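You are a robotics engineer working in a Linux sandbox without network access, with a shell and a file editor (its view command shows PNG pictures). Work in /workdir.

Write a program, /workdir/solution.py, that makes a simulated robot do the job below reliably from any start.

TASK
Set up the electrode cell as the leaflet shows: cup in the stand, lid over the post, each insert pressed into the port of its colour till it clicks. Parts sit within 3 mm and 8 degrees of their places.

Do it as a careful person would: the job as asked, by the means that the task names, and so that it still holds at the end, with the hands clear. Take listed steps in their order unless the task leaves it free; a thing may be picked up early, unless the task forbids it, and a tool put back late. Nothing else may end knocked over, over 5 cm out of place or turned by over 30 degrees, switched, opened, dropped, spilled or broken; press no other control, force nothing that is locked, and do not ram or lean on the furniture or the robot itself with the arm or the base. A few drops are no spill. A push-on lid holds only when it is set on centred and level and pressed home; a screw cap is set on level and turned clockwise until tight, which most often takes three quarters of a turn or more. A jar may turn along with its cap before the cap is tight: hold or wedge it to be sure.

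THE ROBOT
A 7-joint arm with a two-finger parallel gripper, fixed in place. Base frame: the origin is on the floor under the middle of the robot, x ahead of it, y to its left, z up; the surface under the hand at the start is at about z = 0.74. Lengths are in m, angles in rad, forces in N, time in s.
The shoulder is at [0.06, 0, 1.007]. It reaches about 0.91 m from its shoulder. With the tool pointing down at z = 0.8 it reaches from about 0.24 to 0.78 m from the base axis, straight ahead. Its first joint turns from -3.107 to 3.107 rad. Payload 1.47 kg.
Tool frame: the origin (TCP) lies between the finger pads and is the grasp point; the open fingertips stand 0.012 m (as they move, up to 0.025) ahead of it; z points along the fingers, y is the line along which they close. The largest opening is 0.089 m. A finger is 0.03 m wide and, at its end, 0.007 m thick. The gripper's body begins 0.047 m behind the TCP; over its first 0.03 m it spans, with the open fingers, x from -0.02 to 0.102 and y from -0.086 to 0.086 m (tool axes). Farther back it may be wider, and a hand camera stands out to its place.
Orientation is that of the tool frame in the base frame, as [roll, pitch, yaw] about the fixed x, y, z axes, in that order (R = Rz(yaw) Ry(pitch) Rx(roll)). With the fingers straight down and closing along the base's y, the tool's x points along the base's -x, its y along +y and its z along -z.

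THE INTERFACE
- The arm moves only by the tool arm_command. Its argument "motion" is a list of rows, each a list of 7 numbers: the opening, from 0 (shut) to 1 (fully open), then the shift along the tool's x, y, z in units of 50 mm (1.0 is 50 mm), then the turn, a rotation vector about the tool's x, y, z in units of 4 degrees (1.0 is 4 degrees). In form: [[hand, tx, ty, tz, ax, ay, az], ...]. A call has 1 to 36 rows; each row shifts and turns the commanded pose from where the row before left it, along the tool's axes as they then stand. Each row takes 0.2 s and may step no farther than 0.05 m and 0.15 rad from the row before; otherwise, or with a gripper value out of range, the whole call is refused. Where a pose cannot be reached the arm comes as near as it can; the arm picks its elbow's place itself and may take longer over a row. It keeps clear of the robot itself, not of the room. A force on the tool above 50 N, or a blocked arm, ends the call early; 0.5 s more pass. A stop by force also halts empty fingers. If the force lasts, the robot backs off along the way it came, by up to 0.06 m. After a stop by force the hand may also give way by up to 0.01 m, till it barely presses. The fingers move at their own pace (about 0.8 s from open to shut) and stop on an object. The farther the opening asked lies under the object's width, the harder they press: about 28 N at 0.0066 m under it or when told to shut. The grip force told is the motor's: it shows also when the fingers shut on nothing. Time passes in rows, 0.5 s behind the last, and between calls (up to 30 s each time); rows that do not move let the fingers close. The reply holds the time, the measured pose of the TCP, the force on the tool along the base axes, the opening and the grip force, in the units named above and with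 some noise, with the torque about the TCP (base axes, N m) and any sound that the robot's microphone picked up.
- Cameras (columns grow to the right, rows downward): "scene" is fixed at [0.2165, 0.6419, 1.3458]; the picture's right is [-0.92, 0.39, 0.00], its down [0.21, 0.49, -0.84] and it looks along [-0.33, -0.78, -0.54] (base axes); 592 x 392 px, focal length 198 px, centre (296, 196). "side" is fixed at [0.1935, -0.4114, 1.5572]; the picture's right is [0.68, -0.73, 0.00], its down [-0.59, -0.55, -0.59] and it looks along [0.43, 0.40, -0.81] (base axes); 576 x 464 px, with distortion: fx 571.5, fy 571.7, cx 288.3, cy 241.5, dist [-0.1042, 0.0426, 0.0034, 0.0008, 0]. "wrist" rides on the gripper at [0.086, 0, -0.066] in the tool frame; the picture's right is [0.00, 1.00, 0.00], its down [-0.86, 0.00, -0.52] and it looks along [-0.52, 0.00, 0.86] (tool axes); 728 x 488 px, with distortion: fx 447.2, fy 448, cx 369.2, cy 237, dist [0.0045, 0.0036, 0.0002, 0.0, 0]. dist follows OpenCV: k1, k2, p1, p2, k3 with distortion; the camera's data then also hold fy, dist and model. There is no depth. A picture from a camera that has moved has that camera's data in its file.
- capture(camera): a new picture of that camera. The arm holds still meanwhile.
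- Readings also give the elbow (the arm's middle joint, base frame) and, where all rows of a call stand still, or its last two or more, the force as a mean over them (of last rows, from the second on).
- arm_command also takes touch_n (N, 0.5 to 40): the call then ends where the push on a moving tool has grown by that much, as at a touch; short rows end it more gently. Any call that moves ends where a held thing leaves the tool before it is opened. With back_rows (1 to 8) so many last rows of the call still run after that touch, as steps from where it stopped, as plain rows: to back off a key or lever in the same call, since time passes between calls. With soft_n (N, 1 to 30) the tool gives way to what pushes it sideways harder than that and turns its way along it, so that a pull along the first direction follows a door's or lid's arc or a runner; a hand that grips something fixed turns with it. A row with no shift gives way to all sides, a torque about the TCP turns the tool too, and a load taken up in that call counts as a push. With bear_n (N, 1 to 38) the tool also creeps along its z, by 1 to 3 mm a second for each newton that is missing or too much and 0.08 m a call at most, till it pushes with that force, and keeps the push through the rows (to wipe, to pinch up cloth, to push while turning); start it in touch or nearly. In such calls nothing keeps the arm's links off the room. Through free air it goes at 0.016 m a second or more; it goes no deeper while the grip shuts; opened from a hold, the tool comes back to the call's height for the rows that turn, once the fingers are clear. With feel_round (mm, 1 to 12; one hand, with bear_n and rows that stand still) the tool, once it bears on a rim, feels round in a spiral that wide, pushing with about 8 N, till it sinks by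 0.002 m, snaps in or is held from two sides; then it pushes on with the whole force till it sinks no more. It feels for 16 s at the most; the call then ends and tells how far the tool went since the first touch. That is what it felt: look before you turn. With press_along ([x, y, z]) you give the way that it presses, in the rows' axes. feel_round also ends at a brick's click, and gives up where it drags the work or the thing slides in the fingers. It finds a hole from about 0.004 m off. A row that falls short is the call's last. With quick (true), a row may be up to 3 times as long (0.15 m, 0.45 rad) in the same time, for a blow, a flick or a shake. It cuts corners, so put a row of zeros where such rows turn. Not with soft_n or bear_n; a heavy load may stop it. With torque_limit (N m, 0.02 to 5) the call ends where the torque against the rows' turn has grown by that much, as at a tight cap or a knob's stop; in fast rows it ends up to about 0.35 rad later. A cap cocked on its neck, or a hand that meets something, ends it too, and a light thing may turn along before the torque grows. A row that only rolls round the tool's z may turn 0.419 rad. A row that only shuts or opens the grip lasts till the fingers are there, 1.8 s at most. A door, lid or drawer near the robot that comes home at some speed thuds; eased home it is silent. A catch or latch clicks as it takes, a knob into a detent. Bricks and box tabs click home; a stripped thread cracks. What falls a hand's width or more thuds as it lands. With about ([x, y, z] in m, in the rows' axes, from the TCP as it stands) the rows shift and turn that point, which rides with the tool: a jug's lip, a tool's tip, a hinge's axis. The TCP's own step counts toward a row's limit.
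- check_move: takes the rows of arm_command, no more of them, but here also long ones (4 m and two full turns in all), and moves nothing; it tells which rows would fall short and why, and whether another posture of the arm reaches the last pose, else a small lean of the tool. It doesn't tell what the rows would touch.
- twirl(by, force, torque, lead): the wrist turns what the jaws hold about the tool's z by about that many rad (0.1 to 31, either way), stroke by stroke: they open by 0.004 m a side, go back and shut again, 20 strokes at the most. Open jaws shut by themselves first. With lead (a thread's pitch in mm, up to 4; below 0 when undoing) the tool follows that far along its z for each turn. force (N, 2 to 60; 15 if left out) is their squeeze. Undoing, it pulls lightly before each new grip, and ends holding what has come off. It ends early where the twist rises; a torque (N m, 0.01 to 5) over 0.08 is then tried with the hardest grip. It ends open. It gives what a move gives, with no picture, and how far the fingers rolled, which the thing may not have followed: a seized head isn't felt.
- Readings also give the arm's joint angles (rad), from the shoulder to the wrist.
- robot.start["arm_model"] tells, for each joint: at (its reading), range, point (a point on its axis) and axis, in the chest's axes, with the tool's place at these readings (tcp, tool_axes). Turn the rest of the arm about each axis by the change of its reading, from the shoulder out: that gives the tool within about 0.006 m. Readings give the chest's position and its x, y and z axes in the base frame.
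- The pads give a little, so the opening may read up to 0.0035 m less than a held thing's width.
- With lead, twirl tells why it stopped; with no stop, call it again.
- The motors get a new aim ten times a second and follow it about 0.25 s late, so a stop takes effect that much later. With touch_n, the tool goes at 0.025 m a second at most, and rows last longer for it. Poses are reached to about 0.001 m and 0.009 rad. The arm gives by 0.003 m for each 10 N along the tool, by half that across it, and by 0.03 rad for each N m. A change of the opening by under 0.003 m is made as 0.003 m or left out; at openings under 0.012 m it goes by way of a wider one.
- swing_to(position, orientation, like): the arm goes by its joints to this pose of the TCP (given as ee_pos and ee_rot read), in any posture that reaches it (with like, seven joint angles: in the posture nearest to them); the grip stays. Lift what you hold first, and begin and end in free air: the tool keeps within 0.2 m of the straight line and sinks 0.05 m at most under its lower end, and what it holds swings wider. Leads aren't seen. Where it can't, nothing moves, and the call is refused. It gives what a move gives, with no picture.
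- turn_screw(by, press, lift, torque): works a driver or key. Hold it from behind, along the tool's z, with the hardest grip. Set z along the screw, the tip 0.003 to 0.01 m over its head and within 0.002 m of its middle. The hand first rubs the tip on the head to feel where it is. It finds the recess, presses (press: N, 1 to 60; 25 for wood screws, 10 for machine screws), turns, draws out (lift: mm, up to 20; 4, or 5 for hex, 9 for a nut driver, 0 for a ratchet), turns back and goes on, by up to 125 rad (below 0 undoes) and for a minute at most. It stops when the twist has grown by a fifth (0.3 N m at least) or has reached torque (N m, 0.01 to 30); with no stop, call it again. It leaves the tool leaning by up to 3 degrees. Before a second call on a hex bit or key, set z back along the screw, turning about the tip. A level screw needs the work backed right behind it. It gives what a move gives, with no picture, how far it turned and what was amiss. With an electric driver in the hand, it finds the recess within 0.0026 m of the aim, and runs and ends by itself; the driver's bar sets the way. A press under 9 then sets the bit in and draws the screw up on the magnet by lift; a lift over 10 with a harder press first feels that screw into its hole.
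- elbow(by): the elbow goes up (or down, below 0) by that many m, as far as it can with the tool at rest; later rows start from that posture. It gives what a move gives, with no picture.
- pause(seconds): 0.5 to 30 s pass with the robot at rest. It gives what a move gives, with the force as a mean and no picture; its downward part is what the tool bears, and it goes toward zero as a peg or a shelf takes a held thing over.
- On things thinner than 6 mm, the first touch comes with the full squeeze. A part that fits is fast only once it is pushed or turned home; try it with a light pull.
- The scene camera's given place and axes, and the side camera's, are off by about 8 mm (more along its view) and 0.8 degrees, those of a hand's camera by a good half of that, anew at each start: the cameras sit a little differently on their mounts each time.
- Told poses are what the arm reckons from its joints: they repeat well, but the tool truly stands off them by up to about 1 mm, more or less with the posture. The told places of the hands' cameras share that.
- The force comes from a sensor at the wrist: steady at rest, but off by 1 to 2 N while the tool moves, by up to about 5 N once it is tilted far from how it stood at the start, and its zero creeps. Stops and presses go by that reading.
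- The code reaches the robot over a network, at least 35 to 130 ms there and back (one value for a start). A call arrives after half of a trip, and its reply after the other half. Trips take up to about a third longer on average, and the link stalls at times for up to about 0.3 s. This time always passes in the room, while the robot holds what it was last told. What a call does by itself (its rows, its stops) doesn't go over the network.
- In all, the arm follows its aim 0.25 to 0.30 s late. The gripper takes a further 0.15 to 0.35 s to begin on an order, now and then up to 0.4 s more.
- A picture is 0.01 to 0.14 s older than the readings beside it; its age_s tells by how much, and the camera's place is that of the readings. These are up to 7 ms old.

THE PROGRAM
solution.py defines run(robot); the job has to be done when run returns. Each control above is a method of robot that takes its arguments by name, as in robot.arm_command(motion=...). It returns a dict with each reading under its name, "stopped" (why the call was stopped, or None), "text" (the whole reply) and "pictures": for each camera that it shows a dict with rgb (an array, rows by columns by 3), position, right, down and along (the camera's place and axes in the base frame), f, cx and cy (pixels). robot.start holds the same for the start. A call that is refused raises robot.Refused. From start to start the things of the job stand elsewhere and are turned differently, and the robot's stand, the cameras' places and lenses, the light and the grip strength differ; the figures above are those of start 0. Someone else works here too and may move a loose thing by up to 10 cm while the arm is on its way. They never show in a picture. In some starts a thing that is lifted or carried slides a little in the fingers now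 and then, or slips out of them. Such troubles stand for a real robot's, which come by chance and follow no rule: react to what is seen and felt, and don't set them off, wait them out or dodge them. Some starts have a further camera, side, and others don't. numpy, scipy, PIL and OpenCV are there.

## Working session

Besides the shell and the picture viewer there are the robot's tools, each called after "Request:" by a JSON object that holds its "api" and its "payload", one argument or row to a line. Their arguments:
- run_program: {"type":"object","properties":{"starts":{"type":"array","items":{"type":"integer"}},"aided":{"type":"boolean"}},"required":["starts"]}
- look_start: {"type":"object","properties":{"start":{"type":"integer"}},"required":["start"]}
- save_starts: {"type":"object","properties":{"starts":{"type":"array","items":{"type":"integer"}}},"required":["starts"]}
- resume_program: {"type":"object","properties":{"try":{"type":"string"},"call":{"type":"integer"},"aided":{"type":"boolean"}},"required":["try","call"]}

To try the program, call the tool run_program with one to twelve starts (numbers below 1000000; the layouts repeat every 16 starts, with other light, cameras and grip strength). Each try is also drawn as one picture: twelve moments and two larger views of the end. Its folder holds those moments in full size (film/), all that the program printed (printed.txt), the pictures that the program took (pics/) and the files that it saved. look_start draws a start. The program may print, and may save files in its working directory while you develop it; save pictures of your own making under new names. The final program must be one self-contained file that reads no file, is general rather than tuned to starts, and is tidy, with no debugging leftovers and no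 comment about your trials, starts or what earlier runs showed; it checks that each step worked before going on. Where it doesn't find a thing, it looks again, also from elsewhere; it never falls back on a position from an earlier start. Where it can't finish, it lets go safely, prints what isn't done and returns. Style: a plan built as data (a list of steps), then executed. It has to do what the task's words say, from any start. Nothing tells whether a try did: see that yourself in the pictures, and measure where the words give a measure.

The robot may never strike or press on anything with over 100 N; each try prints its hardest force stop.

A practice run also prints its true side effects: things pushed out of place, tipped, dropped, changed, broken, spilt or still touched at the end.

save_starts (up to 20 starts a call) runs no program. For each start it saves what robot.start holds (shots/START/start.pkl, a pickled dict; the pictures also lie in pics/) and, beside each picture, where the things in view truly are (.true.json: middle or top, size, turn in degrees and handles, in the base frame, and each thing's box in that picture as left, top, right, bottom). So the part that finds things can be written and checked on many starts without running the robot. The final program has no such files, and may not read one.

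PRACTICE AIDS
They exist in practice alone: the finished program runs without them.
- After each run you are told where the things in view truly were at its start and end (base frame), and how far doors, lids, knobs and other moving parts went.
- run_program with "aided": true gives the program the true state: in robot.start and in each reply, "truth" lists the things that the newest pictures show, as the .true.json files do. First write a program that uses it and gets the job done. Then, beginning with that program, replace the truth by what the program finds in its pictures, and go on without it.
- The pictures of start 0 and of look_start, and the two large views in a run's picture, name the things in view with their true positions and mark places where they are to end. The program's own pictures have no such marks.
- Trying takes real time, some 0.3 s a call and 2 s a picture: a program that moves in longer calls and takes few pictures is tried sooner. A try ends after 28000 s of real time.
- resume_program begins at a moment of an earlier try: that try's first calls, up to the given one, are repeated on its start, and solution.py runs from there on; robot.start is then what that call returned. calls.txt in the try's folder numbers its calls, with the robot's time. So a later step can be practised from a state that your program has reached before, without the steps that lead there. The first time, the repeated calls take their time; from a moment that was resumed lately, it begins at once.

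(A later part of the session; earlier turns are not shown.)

```bash
cd /workdir && sed -n 1,430p src/4_job.py
```

```text
# ---------------------------------------------------------------- how each part is handled
# body: convex sets of points; rest_z: the height of its origin where it is kept; width: as
# the jaws read it; opening: the jaws round it; top, floor: the fingers take it between these
# heights, as deep as one of depths; twists: the ways the jaws may face, None for any; lift:
# what draws it clear; hovers: the heights over its seat from which the aim is checked.

Part = namedtuple("Part", "body rest_z width opening top floor depths twists lift hovers",
                  defaults=[None] * 8)
ALL_ROUND = np.arange(24) * np.pi / 12
LEANS = (0, 0.15, 0.3, 0.45, 0.6, -0.15, -0.3)
PRESS_OPENING, PRESS_FORCE = 0.006, 44


def plate_points():
    side = np.linspace(-PLATE_HALF, PLATE_HALF, 12)
    return box(side, side + PLATE_SHIFT, (0,))


def insert_part(insert):
    body = [rod(HEAD_RADIUS, 0, insert.head), rod(0.002, insert.head, insert.head + insert.pin),
            rod(insert.stem_radius, -insert.stem, 0)]
    return Part(body, BENCH_Z + RACK_HEIGHT, 0.013, 0.021, insert.head, 0.002, (0.020, 0.016, 0.012, 0.009),
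                None, insert.stem + 0.015, (insert.stem + 0.008,))


PARTS = {
    "stand": Part([plate_points(), rod(RING_OUTER, 0, RING_HEIGHT), rod(POST_RADIUS, 0, POST_HEIGHT, POST_OFFSET * Y)],
                  BENCH_Z + PLATE_HEIGHT),
    "cup": Part([rod(CUP_RADIUS, -CUP_HEIGHT, 0)], BENCH_Z + BOARD_HEIGHT + CUP_HEIGHT,
                0.055, 0.072, 0, -0.045, (0.024,), None, 0.04, (0.11, 0.033)),
    "lid": Part([np.vstack([rod(LID_RADIUS, -LID_HEIGHT, 0), rod(TAB_RADIUS, -LID_FLANGE, 0, POST_OFFSET * Y)])],
                BENCH_Z + BOARD_HEIGHT + LID_HEIGHT, 0.058, 0.072, 0, -0.0165, (0.015, 0.012, 0.010, 0.008),
                [side + off for side in (np.pi / 2, -np.pi / 2) for off in (0, 0.2, -0.2, 0.38, -0.38)],
                0.04, (0.035,)),
    **{colour: insert_part(insert) for colour, insert in INSERTS.items()},
}

# A fallen part is first carried to a free spot, then taken again there and turned with the hand.
# middle, end: where along it the fingertips go for the one and the other; lean: of the hand before
# the turn; gap: from the fingertips to the floor; swing: the turn after which it is let go.
Rescue = namedtuple("Rescue", "middle end lean gap opening swing")
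RESCUES = {
    "cup": Rescue(-0.035, -0.025, -0.35, 0.013, 0.08, np.pi / 2),
    "lid": Rescue(0, -0.011, -0.45, 0.001, 0.076, 1.85),
    **{colour: Rescue(part.head / 2, part.head + 0.003, 0, 0.001, 0.03, None) for colour, part in INSERTS.items()},
}
# With no room at its sides, the stopper is taken by its ends: how much wider it is that way, and
# the leans of the hand, each with how far from the pads' middle it then lies.
BY_ENDS = INSERTS["black"].head + INSERTS["black"].stem - PARTS["black"].width
END_GRIPS = [(0, 0), (0, 0.009), (0, -0.009), (0.3, -0.009), (0.6, -0.011), (-0.3, 0.009)]


def grips_of(part):
    """Each way to hold a part, as the tool's pose in the part's frame, with a cost."""
    fingers, grips = np.array(finger_boxes(part.width)), []
    for twist, lean, depth in itertools.product(part.twists or (0,), LEANS, part.depths):
        axes = hand_axes(twist, lean)
        behind = fingertip(part.width) - depth / 2 * np.cos(lean)
        grip = pose((part.top - depth / 2) * UP - behind * axes[:, 2], axes)
        if lowest(grip, fingers) >= part.floor:
            askew = abs(np.cos(twist)) if part.twists else 0
            grips.append((grip, 2 * abs(lean) + askew + 0.35 * (part.depths[0] / depth - 1) ** 2))
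    return grips


def grip_on_fallen(name, place, axes, extra=0.0):
    """The tool's pose in a fallen part's frame, fingertips at that place as it lies and just over the floor."""
    width = PARTS[name].width + extra
    tool = pose(place - (fingertip(width) - 0.005) * axes[:, 2], axes)
    return inverse(lying(name)) @ shifted(tool, (RESCUES[name].gap - lowest(tool, np.array(finger_boxes(width)))) * UP)


def grips_on_fallen(name, extra):
    """Each way to take a fallen part across its middle or, that much wider, by its ends, with a cost."""
    if extra:
        return [(grip_on_fallen(name, -aside * hand_axes(twist, lean)[:, 0], hand_axes(twist, lean), extra),
                 1.2 + 2 * abs(lean) + 30 * abs(aside))
                for (lean, aside), twist in itertools.product(END_GRIPS, (np.pi / 2, -np.pi / 2))]
    tips = [0 * X, *(size * way for size in (0.15, 0.3) for way in spoke(np.arange(8) * np.pi / 4))]
    return [(grip_on_fallen(name, RESCUES[name].middle * X, turn(tip) @ hand_axes(twist)), 3 * np.linalg.norm(tip))
            for tip, twist in itertools.product(tips, (0, np.pi))]


def presses_of(insert):
    """Each way to set the fingertips on an insert's head, astride its pin; leaning, they use a corner."""
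    presses = []
    for lean in (0, 0.15, 0.3, 0.45):
        axes = hand_axes(0, lean)
        touch = np.array([-0.013 * (lean > 0), 0, fingertip(PRESS_OPENING)])
        presses.append((pose(insert.head * UP - axes @ touch, axes), 3 * lean))
    return presses


def facings(name, frame, grip):
    """The tool poses of a grip on a part in this pose: all round it, if it is round."""
    return [frame @ spun(spin) @ grip for spin in ((0,) if PARTS[name].twists else ALL_ROUND)]


def hides(points, target, eye):
    """Whether any of these points, well above the target, lies by the line of sight to it."""
    offsets = points[points[:, 2] > target[2] + 0.012] - target
    return bool((np.linalg.norm(np.cross(offsets, unit(eye - target)), axis=1) < 0.007).any())


def penalty(share):
    """The cost of using up this share of a margin."""
    return max(share, 0) ** 2 + 20 * max(share - 1, 0)


def cheapest(options, near):
    """The tool pose of least cost, with some liking for one that is turned as near is."""
    def total(option):
        angle = angle_between(option[0], near)
        return option[1] + 0.05 * angle + min(angle, 0.1)

    return min(options, key=total)[0]


def is_sideways(tool):
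    return tool[2, 2] > -0.7


def is_at_hand(frame):
    """Whether this place is on the bench and within the arm's reach."""
    return frame[0, 3] > 0.25 and np.linalg.norm(frame[:2, 3]) < 0.87


# ---------------------------------------------------------------- what is known of the parts

# Places on the bench to look at when a part is missing: x, y and the camera's yaw.
LOOKOUTS = [(0.62, 0.33, 0), (0.66, 0.07, 0), (0.65, -0.19, 0), (0.70, -0.32, 0.9), (0.72, 0.0, 1.2), (0.68, 0.3, -1.2),
            (0.52, 0.48, -0.9), (0.38, 0.3, -1.2), (0.42, 0.05, 0), (0.4, -0.2, 1.2), (0.48, -0.42, 0)]
# The yaws and leans from which a part's last place is looked at.
SIDES = [(0, 0.45), (1.3, -0.1), (2.5, -0.1), (-1.3, -0.1), (-2.5, -0.1)]
ABOVE_ALL = BENCH_Z + 0.2


class Bench:
    """Keeps track of the parts by the wrist camera, and moves the hand among them."""

    def __init__(self, robot):
        self.arm = Arm(robot)
        self.where, self.fell, self.seated = {}, {}, []
        self.rack, self.refuted, self.blocked, self.glimpses = np.zeros((0, 3)), [], [], []
        self.held = self.grasp = self.hold = None
        self.felt = False

    def body(self, name):
        frame = self.arm.tool @ self.hold if name == self.held else self.where[name]
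        return [carry(frame, points) for points in PARTS[name].body]

    def outline(self, name):
        if name == "stand":
            return partial(stand_outline, empty="cup" not in self.seated)
        if name == "lid":
            return partial(lid_outline, filled=self.seated)
        return cup_outline if name == "cup" else partial(head_outline, name)

    def seat(self, name):
        """The pose in which a part belongs."""
        if name in INSERTS:
            return self.where["lid"] @ port(name)
        stand = self.where["stand"]
        if name == "cup":
            return pose(carry(stand, CUP_HEIGHT * UP))
        place = np.array([*self.where["cup"][:2, 3], stand[2, 3] + CUP_HEIGHT + LID_FLANGE])
        post = carry(stand, POST_OFFSET * Y) - place
        return shifted(spun(np.arctan2(-post[0], post[1])), place)

    def opening_for(self, name):
        """How far the jaws open round a part: wider round an insert that has dropped back and may sway."""
        if has_fallen(self.where[name]):
            return RESCUES[name].opening
        return PARTS[name].opening + 0.016 * (name in INSERTS and name in self.fell)

    def riders(self, name):
        """The seated parts that stand on this one."""
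        if name == "stand":
            return self.seated
        return self.seated[self.seated.index(name) + 1:] if name in self.seated and name not in INSERTS else []

    # ---- seeing

    def unhidden(self, name, view):
        """The view without the pixels in which a held or seated part stands before this one."""
        bodies = [points for rider in self.riders(name) if rider != "cup" for points in self.body(rider)[:2]]
        return view.behind(bodies + (self.body(self.held) if self.held else []))

    def track(self, name, view):
        """Fits a part near where it was last seen."""
        if name not in self.where:
            return None
        outline, slack = self.outline(name), 0.9
        spread = {"stand": UPRIGHT, "cup": ROUND, "lid": FREE}.get(name, STANDING)
        if has_fallen(self.where[name]):
            outline, spread, slack = partial(fallen_outline, name), {"cup": ROLLED, "lid": FREE}.get(name, LYING), 1.8
        sightings = [fit([view], outline, self.where[name], spread, reaches, slack=slack)
                     for reaches in ((3, 2, 2), (9, 5, 3, 2))]
        note("track", name, *sightings)
        return best_of(sightings, 0.55, {"stand": 60, "lid": 100}.get(name, 35))

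    def find_lying_cup(self, view, floor):
        """Glass is easily mistaken: the cup on its side counts once it shows in the same pose from two places."""
        glimpses = glimpse_lying_cups(view.behind(self.body("lid")), floor)
        agreed = [seen for seen in glimpses for camera, frame in self.glimpses
                  if distance(camera, view.camera) > 0.05 and distance(frame, seen.frame) < 0.008
                  and angle_between(frame, seen.frame) < 0.2]
        self.glimpses += [(view.camera, seen.frame) for seen in glimpses]
        return best_of(agreed, 0, 0)

    def search(self, name, view):
        """Looks for a part anywhere in the picture; one that has been lost may be at its seat or lie fallen."""
        finder = {"stand": partial(find_stand, outline=self.outline("stand")), "cup": find_cup,
                  "lid": find_lid}.get(name) or partial(find_standing, colour=name)
        chances = [(finder, PARTS[name].rest_z)]
        if name in self.fell and name != "stand":
            chances.append((finder, self.seat(name)[2, 3]))
            if name in INSERTS:
                floors = [BENCH_Z + 0.002] + [z for _, z in chances]
                chances.insert(1, (partial(finder, spread=SWAYING), PARTS[name].rest_z))
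                chances += [(partial(find_lying, colour=name), z) for z in floors]
            else:
                chances.append((self.find_lying_cup if name == "cup" else find_upturned_lid, BENCH_Z + 0.003))
        elif name in INSERTS and "lid" in self.where:
            view = view.behind(self.body("lid"))
        for find, z in chances:
            seen = find(view, z)
            if seen and is_at_hand(seen.frame) and not any(other == name and distance(seen.frame, frame) < 0.015
                                                           for other, frame in self.refuted):
                return seen
        return None

    def sight(self, name, view):
        """Looks for a part in one picture and notes where it is; tells whether it was there."""
        seen = self.track(name, self.unhidden(name, view))
        if name in self.seated:
            if not seen and self.sight("stand", view):
                seen = self.track(name, self.unhidden(name, view))
        elif not seen or seen.support < 0.8:
            found = self.search(name, self.unhidden(name, view))
            seen = best_of(filter(None, [seen, found]), 0.65, 0) or found
            note("search", name, seen)
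        if not seen:
            return False
        for rider in self.riders(name) if name != "cup" else []:
            self.where[rider] = seen.frame @ inverse(self.where[name]) @ self.where[rider]
        self.where[name] = seen.frame
        return True

    def look_at(self, x, y, yaw, lean=0.45):
        """A picture of this place on the bench, from high above all things."""
        arm = self.arm
        if arm.is_wound() and self.bottom(arm.tool)[2] > ABOVE_ALL - 0.02:
            arm.unwind()
        with suppress(OutOfReach):
            self.travel(self.raised(arm.viewpoint(np.array([x, y, BENCH_Z]), yaw, lean, 0.42), ABOVE_ALL))
        if not self.held and arm.opening < 0.06:
            arm.grip(FULL_OPENING)
        return arm.look()

    def locate(self, name):
        """Finds a part round its last place, else anywhere on the bench. Gives the view."""
        place = self.where.get(name, self.fell.get(name))
        last = [] if place is None else [(*place[:2, 3], *angles) for angles in SIDES]
        for lookout in last + LOOKOUTS:
            view = self.look_at(*lookout)
            if self.sight(name, view):
                return view
        self.refuted.clear()
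        if name in self.where:
            self.fell[name] = place
        raise Trouble(f"the {name} was not found")

    def measure_hold(self, view):
        """Sees how the held part sits in the fingers: as it was grasped, unless it has plainly slid or swung."""
        name, tool = self.held, self.arm.tool
        if not self.still_holding():
            raise Trouble(f"the {name} has left the fingers")
        if name in INSERTS:
            place = (tool @ self.hold)[:3, 3]
            view = view.behind([self.body(other)[0] for other in self.riders("lid")
                                if (self.where[other][:3, 3] - place) @ tool[:3, 0] > 0])
        outline = partial(insert_outline, name) if name in INSERTS else self.outline(name)
        firm, loose = {"cup": (ROUND, ROUND), "lid": (FREE, FREE)}.get(name, (HELD, SLID))
        grasped = tool @ self.grasp
        seen = fit([view], outline, grasped, firm, (4, 2, 2), slack=1.6)
        slid = [shifted(grasped, -fall * UP) for fall in ([0] if self.felt else np.arange(-0.006, 0.018, 0.0015))]
        swung = [turned_about(guess, carry(tool, 0.015 * UP), pitch * tool[:3, 1])
                 for guess in slid[::4] for pitch in np.arange(-0.5, 0.51, 0.05)]
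        for lead, guesses, spread, reaches in ((0.1, slid, firm, (3, 2, 2)),
                                               (0.12 if self.felt else 0.28, swung, loose, (7, 4, 2))):
            if seen.support < min(1 - lead, 0.85):
                other = max((fit([view], outline, guess, spread, reaches, slack=1.6) for guess in guesses),
                            key=lambda s: s.support)
                note("slid?", seen, other)
                if other.support > max(seen.support + lead, 0.65):
                    seen, self.grasp = other, inverse(tool) @ other.frame
        note("hold", name, "moved", *_change(tool @ self.hold, seen.frame), seen._replace(frame=inverse(tool) @ seen.frame))
        if seen.support > 0.55:
            self.hold = inverse(tool) @ seen.frame

    def still_holding(self):
        if self.held and self.arm.opening < PARTS[self.held].width - 0.005:
            self.lose(self.held)
        return self.held is not None

    def lose(self, name):
        self.fell[name], self.held = self.arm.tool, None
        del self.where[name]

    # ---- moving

    def obstacles(self, without=None):
        points = [points for name in self.where if name not in (without, self.held) for points in self.body(name)]
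        return np.vstack(points + [self.rack])

    def bottom(self, tool):
        """The lowest point of the hand and what it holds, at this pose."""
        points = [box(*ranges) for ranges in hand_boxes(self.arm.opening)]
        if self.held:
            points += [carry(self.hold, part) for part in PARTS[self.held].body]
        points = carry(tool, np.vstack(points))
        return points[np.argmin(points[:, 2])]

    def raised(self, tool, z):
        """The pose lifted till nothing hangs below z, and tipped if the reach asks it."""
        for _ in range(2):
            rise = z - self.bottom(tool)[2]
            if rise < 0.001:
                break
            tool = shifted(tool, rise * UP)
            tool = self.arm.within_reach(tool, self.bottom(tool))
        return tool

    def safe_height(self, start, target):
        """How high the hand and its load have to pass between these poses."""
        way, points = (target - start)[:2, 3], self.obstacles()
        if is_sideways(start) or is_sideways(target):
            return points[:, 2].max() + 0.05
        offsets = points[:, :2] - start[:2, 3]
        apart = np.linalg.norm(offsets - np.outer(np.clip(offsets @ way / (way @ way + 1e-9), 0, 1), way), axis=1)
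        tops = points[:, 2] + np.where(apart < 0.09, 0.018, np.where(apart < 0.14, -0.02, -1))
        return tops.max(initial=BENCH_Z + 0.06)

    def travel(self, target, height=0.0):
        """Goes up, over whatever is near the way, and feels its way down to the target."""
        arm, start, step = self.arm, self.arm.aim, 0.025 if self.held else 0.04
        if np.linalg.norm((target - start)[:2, 3]) > 0.01 or angle_between(start, target) > 0.1:
            height = max(height, self.safe_height(start, target))
            over = self.raised(start, height)
            if over is not start:
                arm.go(over, step)
            arm.go(self.raised(target, height), step)
        above = arm.aim
        if above[2, 3] - target[2, 3] > 0.004 and arm.feel_to(target, 8, 0.005):
            self.blocked.append(target)
            arm.go(above, step)
            raise Trouble("something is in the hand's way")
        arm.go(target, step)

    # ---- choosing poses: each ways_to... gives tool poses with their costs

    def rated(self, tools, opening, lift, without, watched=None):
        """Rates tool poses by the arm's strain, the room round the hand and the view of a watched point."""
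        boxes, points = hand_boxes(opening), self.obstacles(without)
        near = np.linalg.norm(points[:, :2] - tools[0][:2, 3], axis=1) < (0.35 if is_sideways(tools[0]) else 0.16)
        points = points[near]

        def cost(tool):
            strain = max(self.arm.strain(tool), self.arm.strain(shifted(tool, lift * UP)))
            gap = min(clearance(tool, boxes, points), lowest(tool, boxes[6:]) - BENCH_Z)
            tried = sum(np.exp(-(angle_between(tool, other) / 0.5) ** 2) for other in self.blocked
                        if np.linalg.norm((tool - other)[:2, 3]) < 0.04)
            hidden = watched is not None and hides(points, watched, (tool @ self.arm.mount.seat)[:3, 3] + lift * UP)
            from_behind, sunk = max(-tool[0, 2] - 0.3, 0), max(BENCH_Z - lowest(tool, boxes), 0)
            folded = max(self.arm.posture(tool).spare - 0.21, 0) if is_sideways(tool) else 0
            return (penalty(strain) + penalty((0.006 - gap) / 0.0045) + 0.3 * penalty(1 - gap / 0.025) + 4 * tried
                    + 0.8 * hidden + 10 * from_behind + 1000 * sunk + 80 * folded)

        return [(tool, cost(tool)) for tool in tools]

    def ways_to_place(self, name, grip=None):
        part, seat = PARTS[name], self.seat(name)
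        tools = facings(name, seat, inverse(self.hold) if grip is None else grip)
        return self.rated(tools, part.opening, part.hovers[-1], name, seat[:3, 3] if name in INSERTS else None)

    def ways_to_pick(self, name):
        """Grips are rated both where the part is and where it has to go."""
        part, frame, options = PARTS[name], self.where[name], []
        if has_fallen(frame):
            return self.ways_to_rescue(name)
        grips = grips_of(part)
        if name == "lid" and abs(frame[2, 0]) > 0.3:
            grips += [(turned_about(grip, -0.006 * UP, np.copysign(tip, frame[2, 0]) * Y), cost + tip)
                      for grip, cost in grips for tip in (0.15, 0.3)]
        for grip, cost in sorted(grips, key=lambda option: option[1]):
            if options and cost > min(total for _, total in options) + 0.2:
                break
            cost += min(there for _, there in self.ways_to_place(name, grip))
            rated = self.rated(facings(name, frame, grip), self.opening_for(name), max(part.lift, 0.05), name)
            options += [(tool, cost + here) for tool, here in rated]
        return options

    def ways_to_rescue(self, name):
        """Once the hand has met something behind the row of parts, it keeps before a slope like the leaflet's."""
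        rescue, frame, options = RESCUES[name], self.where[name], []
        if self.at_work_spot(name):
            return [(frame @ grip_on_fallen(name, rescue.end * X, hand_axes(0, rescue.lean)), 0)]
        slope = pose(frame[:3, 3] + 0.015 * X, turn(-1.05 * Y))
        wary = frame[0, 3] > self.where["stand"][0, 3] + 0.08 and any(distance(frame, b) < 0.1 for b in self.blocked)
        for extra in (0, BY_ENDS) if name == "black" else (0,):
            grips, boxes = grips_on_fallen(name, extra), hand_boxes(rescue.opening + extra)
            rated = self.rated([frame @ grip for grip, _ in grips], rescue.opening + extra, 0.05, name)
            options += [(tool, cost + here + 150 * wary * max(-lowest(inverse(slope) @ tool, boxes), 0))
                        for (_, cost), (tool, here) in zip(grips, rated)]
        return options

    def ways_to_press(self, colour):
        return [(tool, cost + here) for press, cost in presses_of(INSERTS[colour])
                for tool, here in self.rated(facings(colour, self.seat(colour), press), PRESS_OPENING, 0.035, colour)]

    def work_spot(self, name):
        """A free place on the bench before the row of parts; its x points to the robot's right."""
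        x = min(self.where["stand"][0, 3] - 0.22, self.obstacles(name)[:, 0].min() - 0.11)
        place = np.array([max(x, 0.33), np.interp(x, (0.33, 0.46), (0.33, 0.15)), BENCH_Z])
        return shifted(spun(self.arm.bearing(place) - np.pi / 2), place)

    def at_work_spot(self, name):
```

```bash
cd /workdir && sed -n '431,$p' src/4_job.py
```

```text
        off = inverse(self.work_spot(name)) @ self.where[name] @ inverse(lying(name))
        return np.linalg.norm(off[:2, 3]) < 0.07 and abs(off[2, 3]) < 0.012 and angle_between(off, np.eye(4)) < 0.5

    def approach(self, names, ways, back, known=False):
        """Brings the hand to back() short of the best of ways(), till a last look confirms that pose.

        What the hand hides from there is looked at from above instead; known tells that this was done.
        """
        arm, name = self.arm, names[0]
        goal = cheapest(ways(), arm.aim)
        for _ in range(8):
            fallen = has_fallen(self.where[name])
            self.travel(shifted(goal, back()), ABOVE_ALL * fallen)
            view = arm.look()
            if self.held:
                self.measure_hold(view)
            if not self.sight(name, view) and not known:
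                view, known = self.locate(name), True
            for other in names[1:]:
                self.sight(other, view)
            goal = cheapest(ways(), goal)
            hover = shifted(goal, back())
            note("approach", names, 1000 * (hover - arm.tool)[:3, 3], np.degrees(angle_between(hover, arm.tool)), goal, arm.posture(goal), min(c for _, c in ways()))
            near, aligned = (0.006, 0.08) if name in self.fell and not self.held else (0.003, 0.03)
            if distance(hover, arm.tool) < near and angle_between(hover, arm.tool) < aligned:
                arm.move(hover)
                return goal
        raise Trouble(f"the {name} is seen in ever other places")


# ---------------------------------------------------------------- the job

# Views of the lid for calibration: yaw, lean, range and how far beside the lid the camera aims.
CALIBRATION_VIEWS = [(0, 0.3, 0.3, 0.13), (1.3, 0.65, 0.23, 0), (2.2, -0.2, 0.24, 0), (0, 0.6, 0.23, 0),
                     (0, 0.05, 0.22, 0), (-2.2, -0.2, 0.24, 0), (-1.3, 0.65, 0.23, 0), (0, 0.3, 0.3, -0.13)]
# Where a part is tried in turn when it does not go in: ahead of its seat and aside, as the jaws face.
TRIED_OFFSETS = [0 * X, 0 * X, *(0.0025 * spoke(np.radians([0, 180, 60, 240, 120, 300]))), 0.005 * X, -0.005 * X]


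class Job(Bench):
    """The actions on the parts."""

    def __init__(self, robot):
        super().__init__(robot)
        self.clicked = []

    # ---- handling

    def pick(self, name):
        arm, part = self.arm, PARTS[name]
        if name in INSERTS and name not in self.where:
            arm.move(shifted(arm.aim, 0.04 * UP))
            self.sight(name, arm.look())
        if name not in self.where:
            self.locate(name)

        def back():
            return 0.05 * (UP if has_fallen(self.where[name]) else self.where[name][:3, 2])

        arm.grip(self.opening_for(name))
        goal = self.approach([name], partial(self.ways_to_pick, name), back)
        hover, fallen = shifted(goal, back()), has_fallen(self.where[name])
        extra = BY_ENDS * (name == "black" and abs(goal[:3, 1] @ self.where[name][:3, 2]) > 0.7)
        width, opening = part.width + extra, self.opening_for(name) + extra
        if abs(arm.opening - opening) > 0.003:
            arm.grip(opening)
        if not (self.feel_for_floor(name, goal, width) if fallen and name != "cup" else not arm.feel_to(goal, 4)):
            self.blocked.append(goal)
            arm.go(hover)
            raise Trouble(f"the hand met something on its way to the {name}")
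        rest = arm.force
        arm.grip(0)
        if abs(arm.opening - width) > 0.004:
            self.blocked.append(goal)
            self.refuted.append((name, self.where[name]))
            arm.grip(opening)
            arm.go(hover)
            raise Trouble(f"the fingers did not close on the {name}")
        hold = inverse(arm.tool) @ self.where[name]
        if not part.twists and not extra:
            across, along = np.copysign(1, hold[1, 1]) * Y, unit(hold[:3, 2] * (1, 0, 1))
            hold[:3, :3] = np.column_stack([np.cross(across, along), across, along])
        hold[1, 3] = 0
        self.held, self.grasp, self.hold, self.felt = name, hold, hold, False
        arm.go(shifted(arm.aim, (0.04 if fallen else part.lift) * UP), 0.01)
        note("load", name, rest[2] - arm.force[2])
        if name in INSERTS and not fallen and rest[2] - arm.force[2] > 1.5 and self.still_holding():
            self.blocked.append(goal)
            arm.feel_to(goal, 6)
            self.let_go(opening, 0.05 * UP)
            raise Trouble(f"the {name} insert takes something along")
        if not fallen or name in INSERTS and self.at_work_spot(name):
            self.measure_hold(arm.look())

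    def feel_for_floor(self, name, goal, width):
        """Sets the open fingertips on what a fallen part lies on and backs off; tells whether that was near."""
        arm, rescue = self.arm, RESCUES[name]
        closing = fingertip(width) - fingertip(arm.opening)
        met = arm.feel_to(shifted(goal, -0.015 * UP), 3, 0.003)
        rise = (rescue.gap + closing * -goal[2, 2]) * met
        off = arm.tool[2, 3] + rise - goal[2, 3]
        note("floor", name, met, 1000 * off, arm.force)
        if off > 0.012:
            return False
        self.where[name] = shifted(self.where[name], off * UP)
        arm.move(shifted(arm.aim, rise * UP))
        return True

    def let_go(self, opening, away):
        """Opens round the held part and draws away from it."""
        arm, name = self.arm, self.held
        arm.release(opening)
        in_port = name in INSERTS and name in self.seated
        self.where[name], self.held = self.seat(name) if in_port else arm.tool @ self.hold, None
        arm.go(shifted(arm.aim, away), 0.01)

    def set_down(self, frame, opening):
        """Sets the held part on the bench, turned as this frame; an insert crosswise if the wrist asks it."""
        goal = frame @ inverse(self.hold)
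        if self.held in INSERTS and abs(self.arm.posture(goal).roll) > 2.6:
            goal = turned_about(goal, frame[:3, 3], np.pi / 2 * UP)
        goal = shifted(goal, (BENCH_Z - self.bottom(goal)[2]) * UP)
        self.travel(shifted(goal, 0.02 * UP), ABOVE_ALL - 0.06)
        self.arm.feel_to(shifted(goal, -0.012 * UP), 3, 0.003)
        note("set down", self.held, 1000 * (self.arm.tool - goal)[:3, 3], self.arm.posture(goal))
        self.let_go(max(opening, self.arm.opening + 0.015), -0.06 * goal[:3, 2])

    def fetch(self, name):
        """Takes a part so that it can go into its place; one that has fallen is righted first."""
        for _ in range(6):
            if self.held != name:
                self.pick(name)
            if not has_fallen(self.where[name]):
                return
            spot, rescue = self.work_spot(name), RESCUES[name]
            if not self.at_work_spot(name):
                self.set_down(spot @ lying(name), rescue.opening)
            elif name in INSERTS:
                return
            else:
                self.set_down(spot @ pose(rotation=turn(-rescue.swing * Y)) @ lying(name), FULL_OPENING)
                self.lose(name)
        raise Trouble(f"the {name} could not be righted")

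    def lower(self, goal):
        """Lowers the held part toward its seat; tells whether it came to rest there."""
        arm, rest, clicks = self.arm, self.arm.force, self.arm.clicks
        for _ in range(4):
            met = arm.feel_to(shifted(arm.aim, (goal[2, 3] - 0.015 - arm.aim[2, 3]) * UP), 3.5, 0.003)
            before = arm.tool
            note("lower", 1000 * (arm.tool - goal)[:3, 3], met)
            if met:
                arm.press(rest, 8, 0.003)
            note("lower", 1000 * (arm.tool - goal)[:3, 3], arm.force - rest)
            if not met or arm.clicks > clicks or before[2, 3] - arm.tool[2, 3] < 0.002:
                break
        return met and arm.tool[2, 3] - goal[2, 3] < (0.008 if self.held in INSERTS else 0.004)

    def take_touch(self):
        """An insert's tip has met the lid beside its port: that tells how far down it sits in the fingers."""
        frame = self.arm.tool @ self.hold
        gap = carry(frame, -INSERTS[self.held].stem * UP)[2] - self.where["lid"][2, 3]
        note("touch", gap * 1000)
        if abs(gap) < 0.012:
            self.grasp = self.hold = inverse(self.arm.tool) @ shifted(frame, -gap * UP)
            self.felt = True

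    def place(self, name):
        arm, part, bases = self.arm, PARTS[name], {"cup": ["stand"], "lid": ["stand", "cup"]}.get(name, ["lid"])
        for number, offset in enumerate(TRIED_OFFSETS):
            for height in part.hovers[-1:] if number else part.hovers:
                goal = self.approach(bases, partial(self.ways_to_place, name), lambda: height * UP, number > 0)
            goal = shifted(goal, turn(heading(goal) * UP) @ offset)
            hover, clicks = shifted(goal, height * UP), arm.clicks
            if offset.any():
                arm.move(hover)
            if self.lower(goal):
                self.seated.append(name)
                self.clicked += [name] * (arm.clicks > clicks)
                return self.let_go(part.opening, 0.05 * UP)
            if name in INSERTS:
                self.take_touch()
            arm.go(hover, 0.01)
        raise Trouble(f"the {name} does not go into its place")

    def in_place(self, name):
        """Looks whether the cup or the lid sits as it should."""
        view = self.arm.look()
        seen = self.sight(name, view if self.sight("stand", view) else self.locate("stand"))
        off = inverse(self.seat(name)) @ self.where[name]
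        note("in place", name, seen, *_change(np.eye(4), off))
        square = tilt(off) < 0.13 if name == "cup" else tilt(off) < 0.08 and abs(heading(off)) < 0.1
        return seen and square and np.linalg.norm(off[:3, 3]) < 0.003

    def take_stock(self, views):
        for name in PARTS:
            seen = best_of(filter(None, [self.search(name, view) for view in views]), 0, 0)
            note("stock", name, seen)
            if seen:
                self.where[name] = seen.frame

    def calibrate_camera(self):
        arm, views, lids, told = self.arm, [], [], self.arm.mount.seat
        for yaw, lean, range_, beside in CALIBRATION_VIEWS:
            point = self.where["lid"][:3, 3]
            self.travel(arm.viewpoint(point + beside * spoke(arm.bearing(point) + np.pi / 2), yaw, lean, range_))
            view = arm.look()
            if self.sight("lid", view):
                views.append(view)
                lids.append(self.where["lid"])
        seen = calibrate(views, lids) if len(views) >= 6 else None
        note("mount", inverse(told) @ arm.mount.seat, seen)
        if not seen or seen.support < 0.6:
            arm.mount.seat = told
            raise Trouble("the views of the lid do not agree")
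        return seen.frame

    # ---- the steps

    def get_bearings(self):
        """Finds all parts and, on the lid, how the camera sits on the hand."""
        self.arm.raise_elbow()
        views = [self.look_at(*lookout) for lookout in LOOKOUTS[:3]]
        self.take_stock(views)
        if "lid" not in self.where:
            self.locate("lid")
        lid = self.calibrate_camera()
        self.take_stock(views)
        self.where["lid"] = lid
        for name in PARTS:
            if name not in self.where:
                self.locate(name)
        first, last = self.where["black"][:3, 3], self.where["green"][:3, 3]
        steps = box(np.linspace(-0.17, 1.17, 20), (-0.1, 0, 0.1), (0,))
        self.rack = first - 0.01 * UP + steps @ np.array([last - first, np.cross(UP, last - first), UP])

    def put(self, name):
        """Puts a part in its place."""
        if name not in self.seated:
            self.fetch(name)
            self.place(name)
        if name not in INSERTS and not self.in_place(name):
            self.seated.remove(name)
            self.lose(name)
            raise Trouble(f"the {name} does not sit as it should")

    def press_home(self, colour):
        """Presses a seated insert with the fingertips till it clicks."""
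        arm = self.arm
        self.put(colour)
        if colour in self.clicked:
            return
        arm.grip(PRESS_OPENING)
        goal = self.approach(["lid"], partial(self.ways_to_press, colour), lambda: 0.035 * UP)
        hover, rest, clicks = shifted(goal, 0.035 * UP), arm.force, arm.clicks
        met = arm.feel_to(shifted(goal, -0.005 * UP), 3.5, 0.003)
        note("press", colour, 1000 * (arm.tool - goal)[:3, 3], met)
        if met and arm.tool[2, 3] - goal[2, 3] < 0.008:
            arm.press(rest, PRESS_FORCE, 0.01)
        note("press", colour, 1000 * (arm.tool - goal)[:3, 3], arm.force - rest, arm.clicks - clicks)
        if arm.reading["finger_force"] > 5:
            arm.release(PARTS[colour].opening)
        arm.go(hover, 0.01)
        if not met:
            self.seated.remove(colour)
            self.lose(colour)
        if arm.clicks == clicks:
            raise Trouble(f"the {colour} insert did not click")
        self.clicked.append(colour)

    def withdraw(self):
        """Takes the hand clear and has a last look at the cell."""
        self.arm.grip(FULL_OPENING)
        self.look_at(*self.where["stand"][:2, 3], 0)
        if not self.in_place("lid"):
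            raise Trouble("the lid is not seen in its place")

    # ---- after trouble

    def regroup(self, trouble):
        """Where the arm did not get through, it notes the pose, draws up and back and takes its usual posture."""
        arm = self.arm
        self.still_holding()
        if isinstance(trouble, OutOfReach):
            self.blocked.append(arm.tool)
            with suppress(Trouble):
                arm.go(self.raised(arm.aim, ABOVE_ALL))
                arm.go(shifted(arm.aim, min(0.5 - arm.aim[0, 3], 0) * X))
            if self.bottom(arm.tool)[2] > ABOVE_ALL - 0.02:
                arm.unwind()

    def give_up(self):
        """Sets a held part down, where it was taken from or else on the bench, and takes the hand clear."""
        arm, name = self.arm, self.held
        if self.still_holding():
            part, frame = PARTS[name], self.where[name]
            if has_fallen(frame):
                self.set_down(self.work_spot(name) @ lying(name), RESCUES[name].opening)
            else:
                tools = facings(name, frame, inverse(self.hold))
                goal = cheapest(self.rated(tools, part.opening, part.lift, name), arm.aim)
                self.travel(shifted(goal, part.lift * UP))
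                arm.feel_to(shifted(goal, -0.015 * UP), 3.5, 0.003)
                self.let_go(part.opening, 0.05 * UP)
        arm.go(self.raised(arm.aim, ABOVE_ALL))


Step = namedtuple("Step", "goal action arguments")
PLAN = [
    Step("parts found and camera calibrated", Job.get_bearings, ()),
    Step("cup in the stand", Job.put, ("cup",)),
    Step("lid over the post", Job.put, ("lid",)),
    *[step for colour in INSERTS for step in (Step(f"{colour} insert in its port", Job.put, (colour,)),
                                              Step(f"{colour} insert clicked home", Job.press_home, (colour,)))],
    Step("hand clear and cell checked", Job.withdraw, ()),
]
TRIES = 10


def run(robot):
    job = Job(robot)
    for number, step in enumerate(PLAN):
        for _ in range(TRIES):
            try:
                step.action(job, *step.arguments)
                print(f"done: {step.goal}")
                break
            except Trouble as trouble:
                print(f"{step.goal}: {trouble}")
                job.regroup(trouble)
        else:
            print("not done: " + "; ".join(left.goal for left in PLAN[number:]))
            with suppress(Trouble):
                job.give_up()
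            return
```

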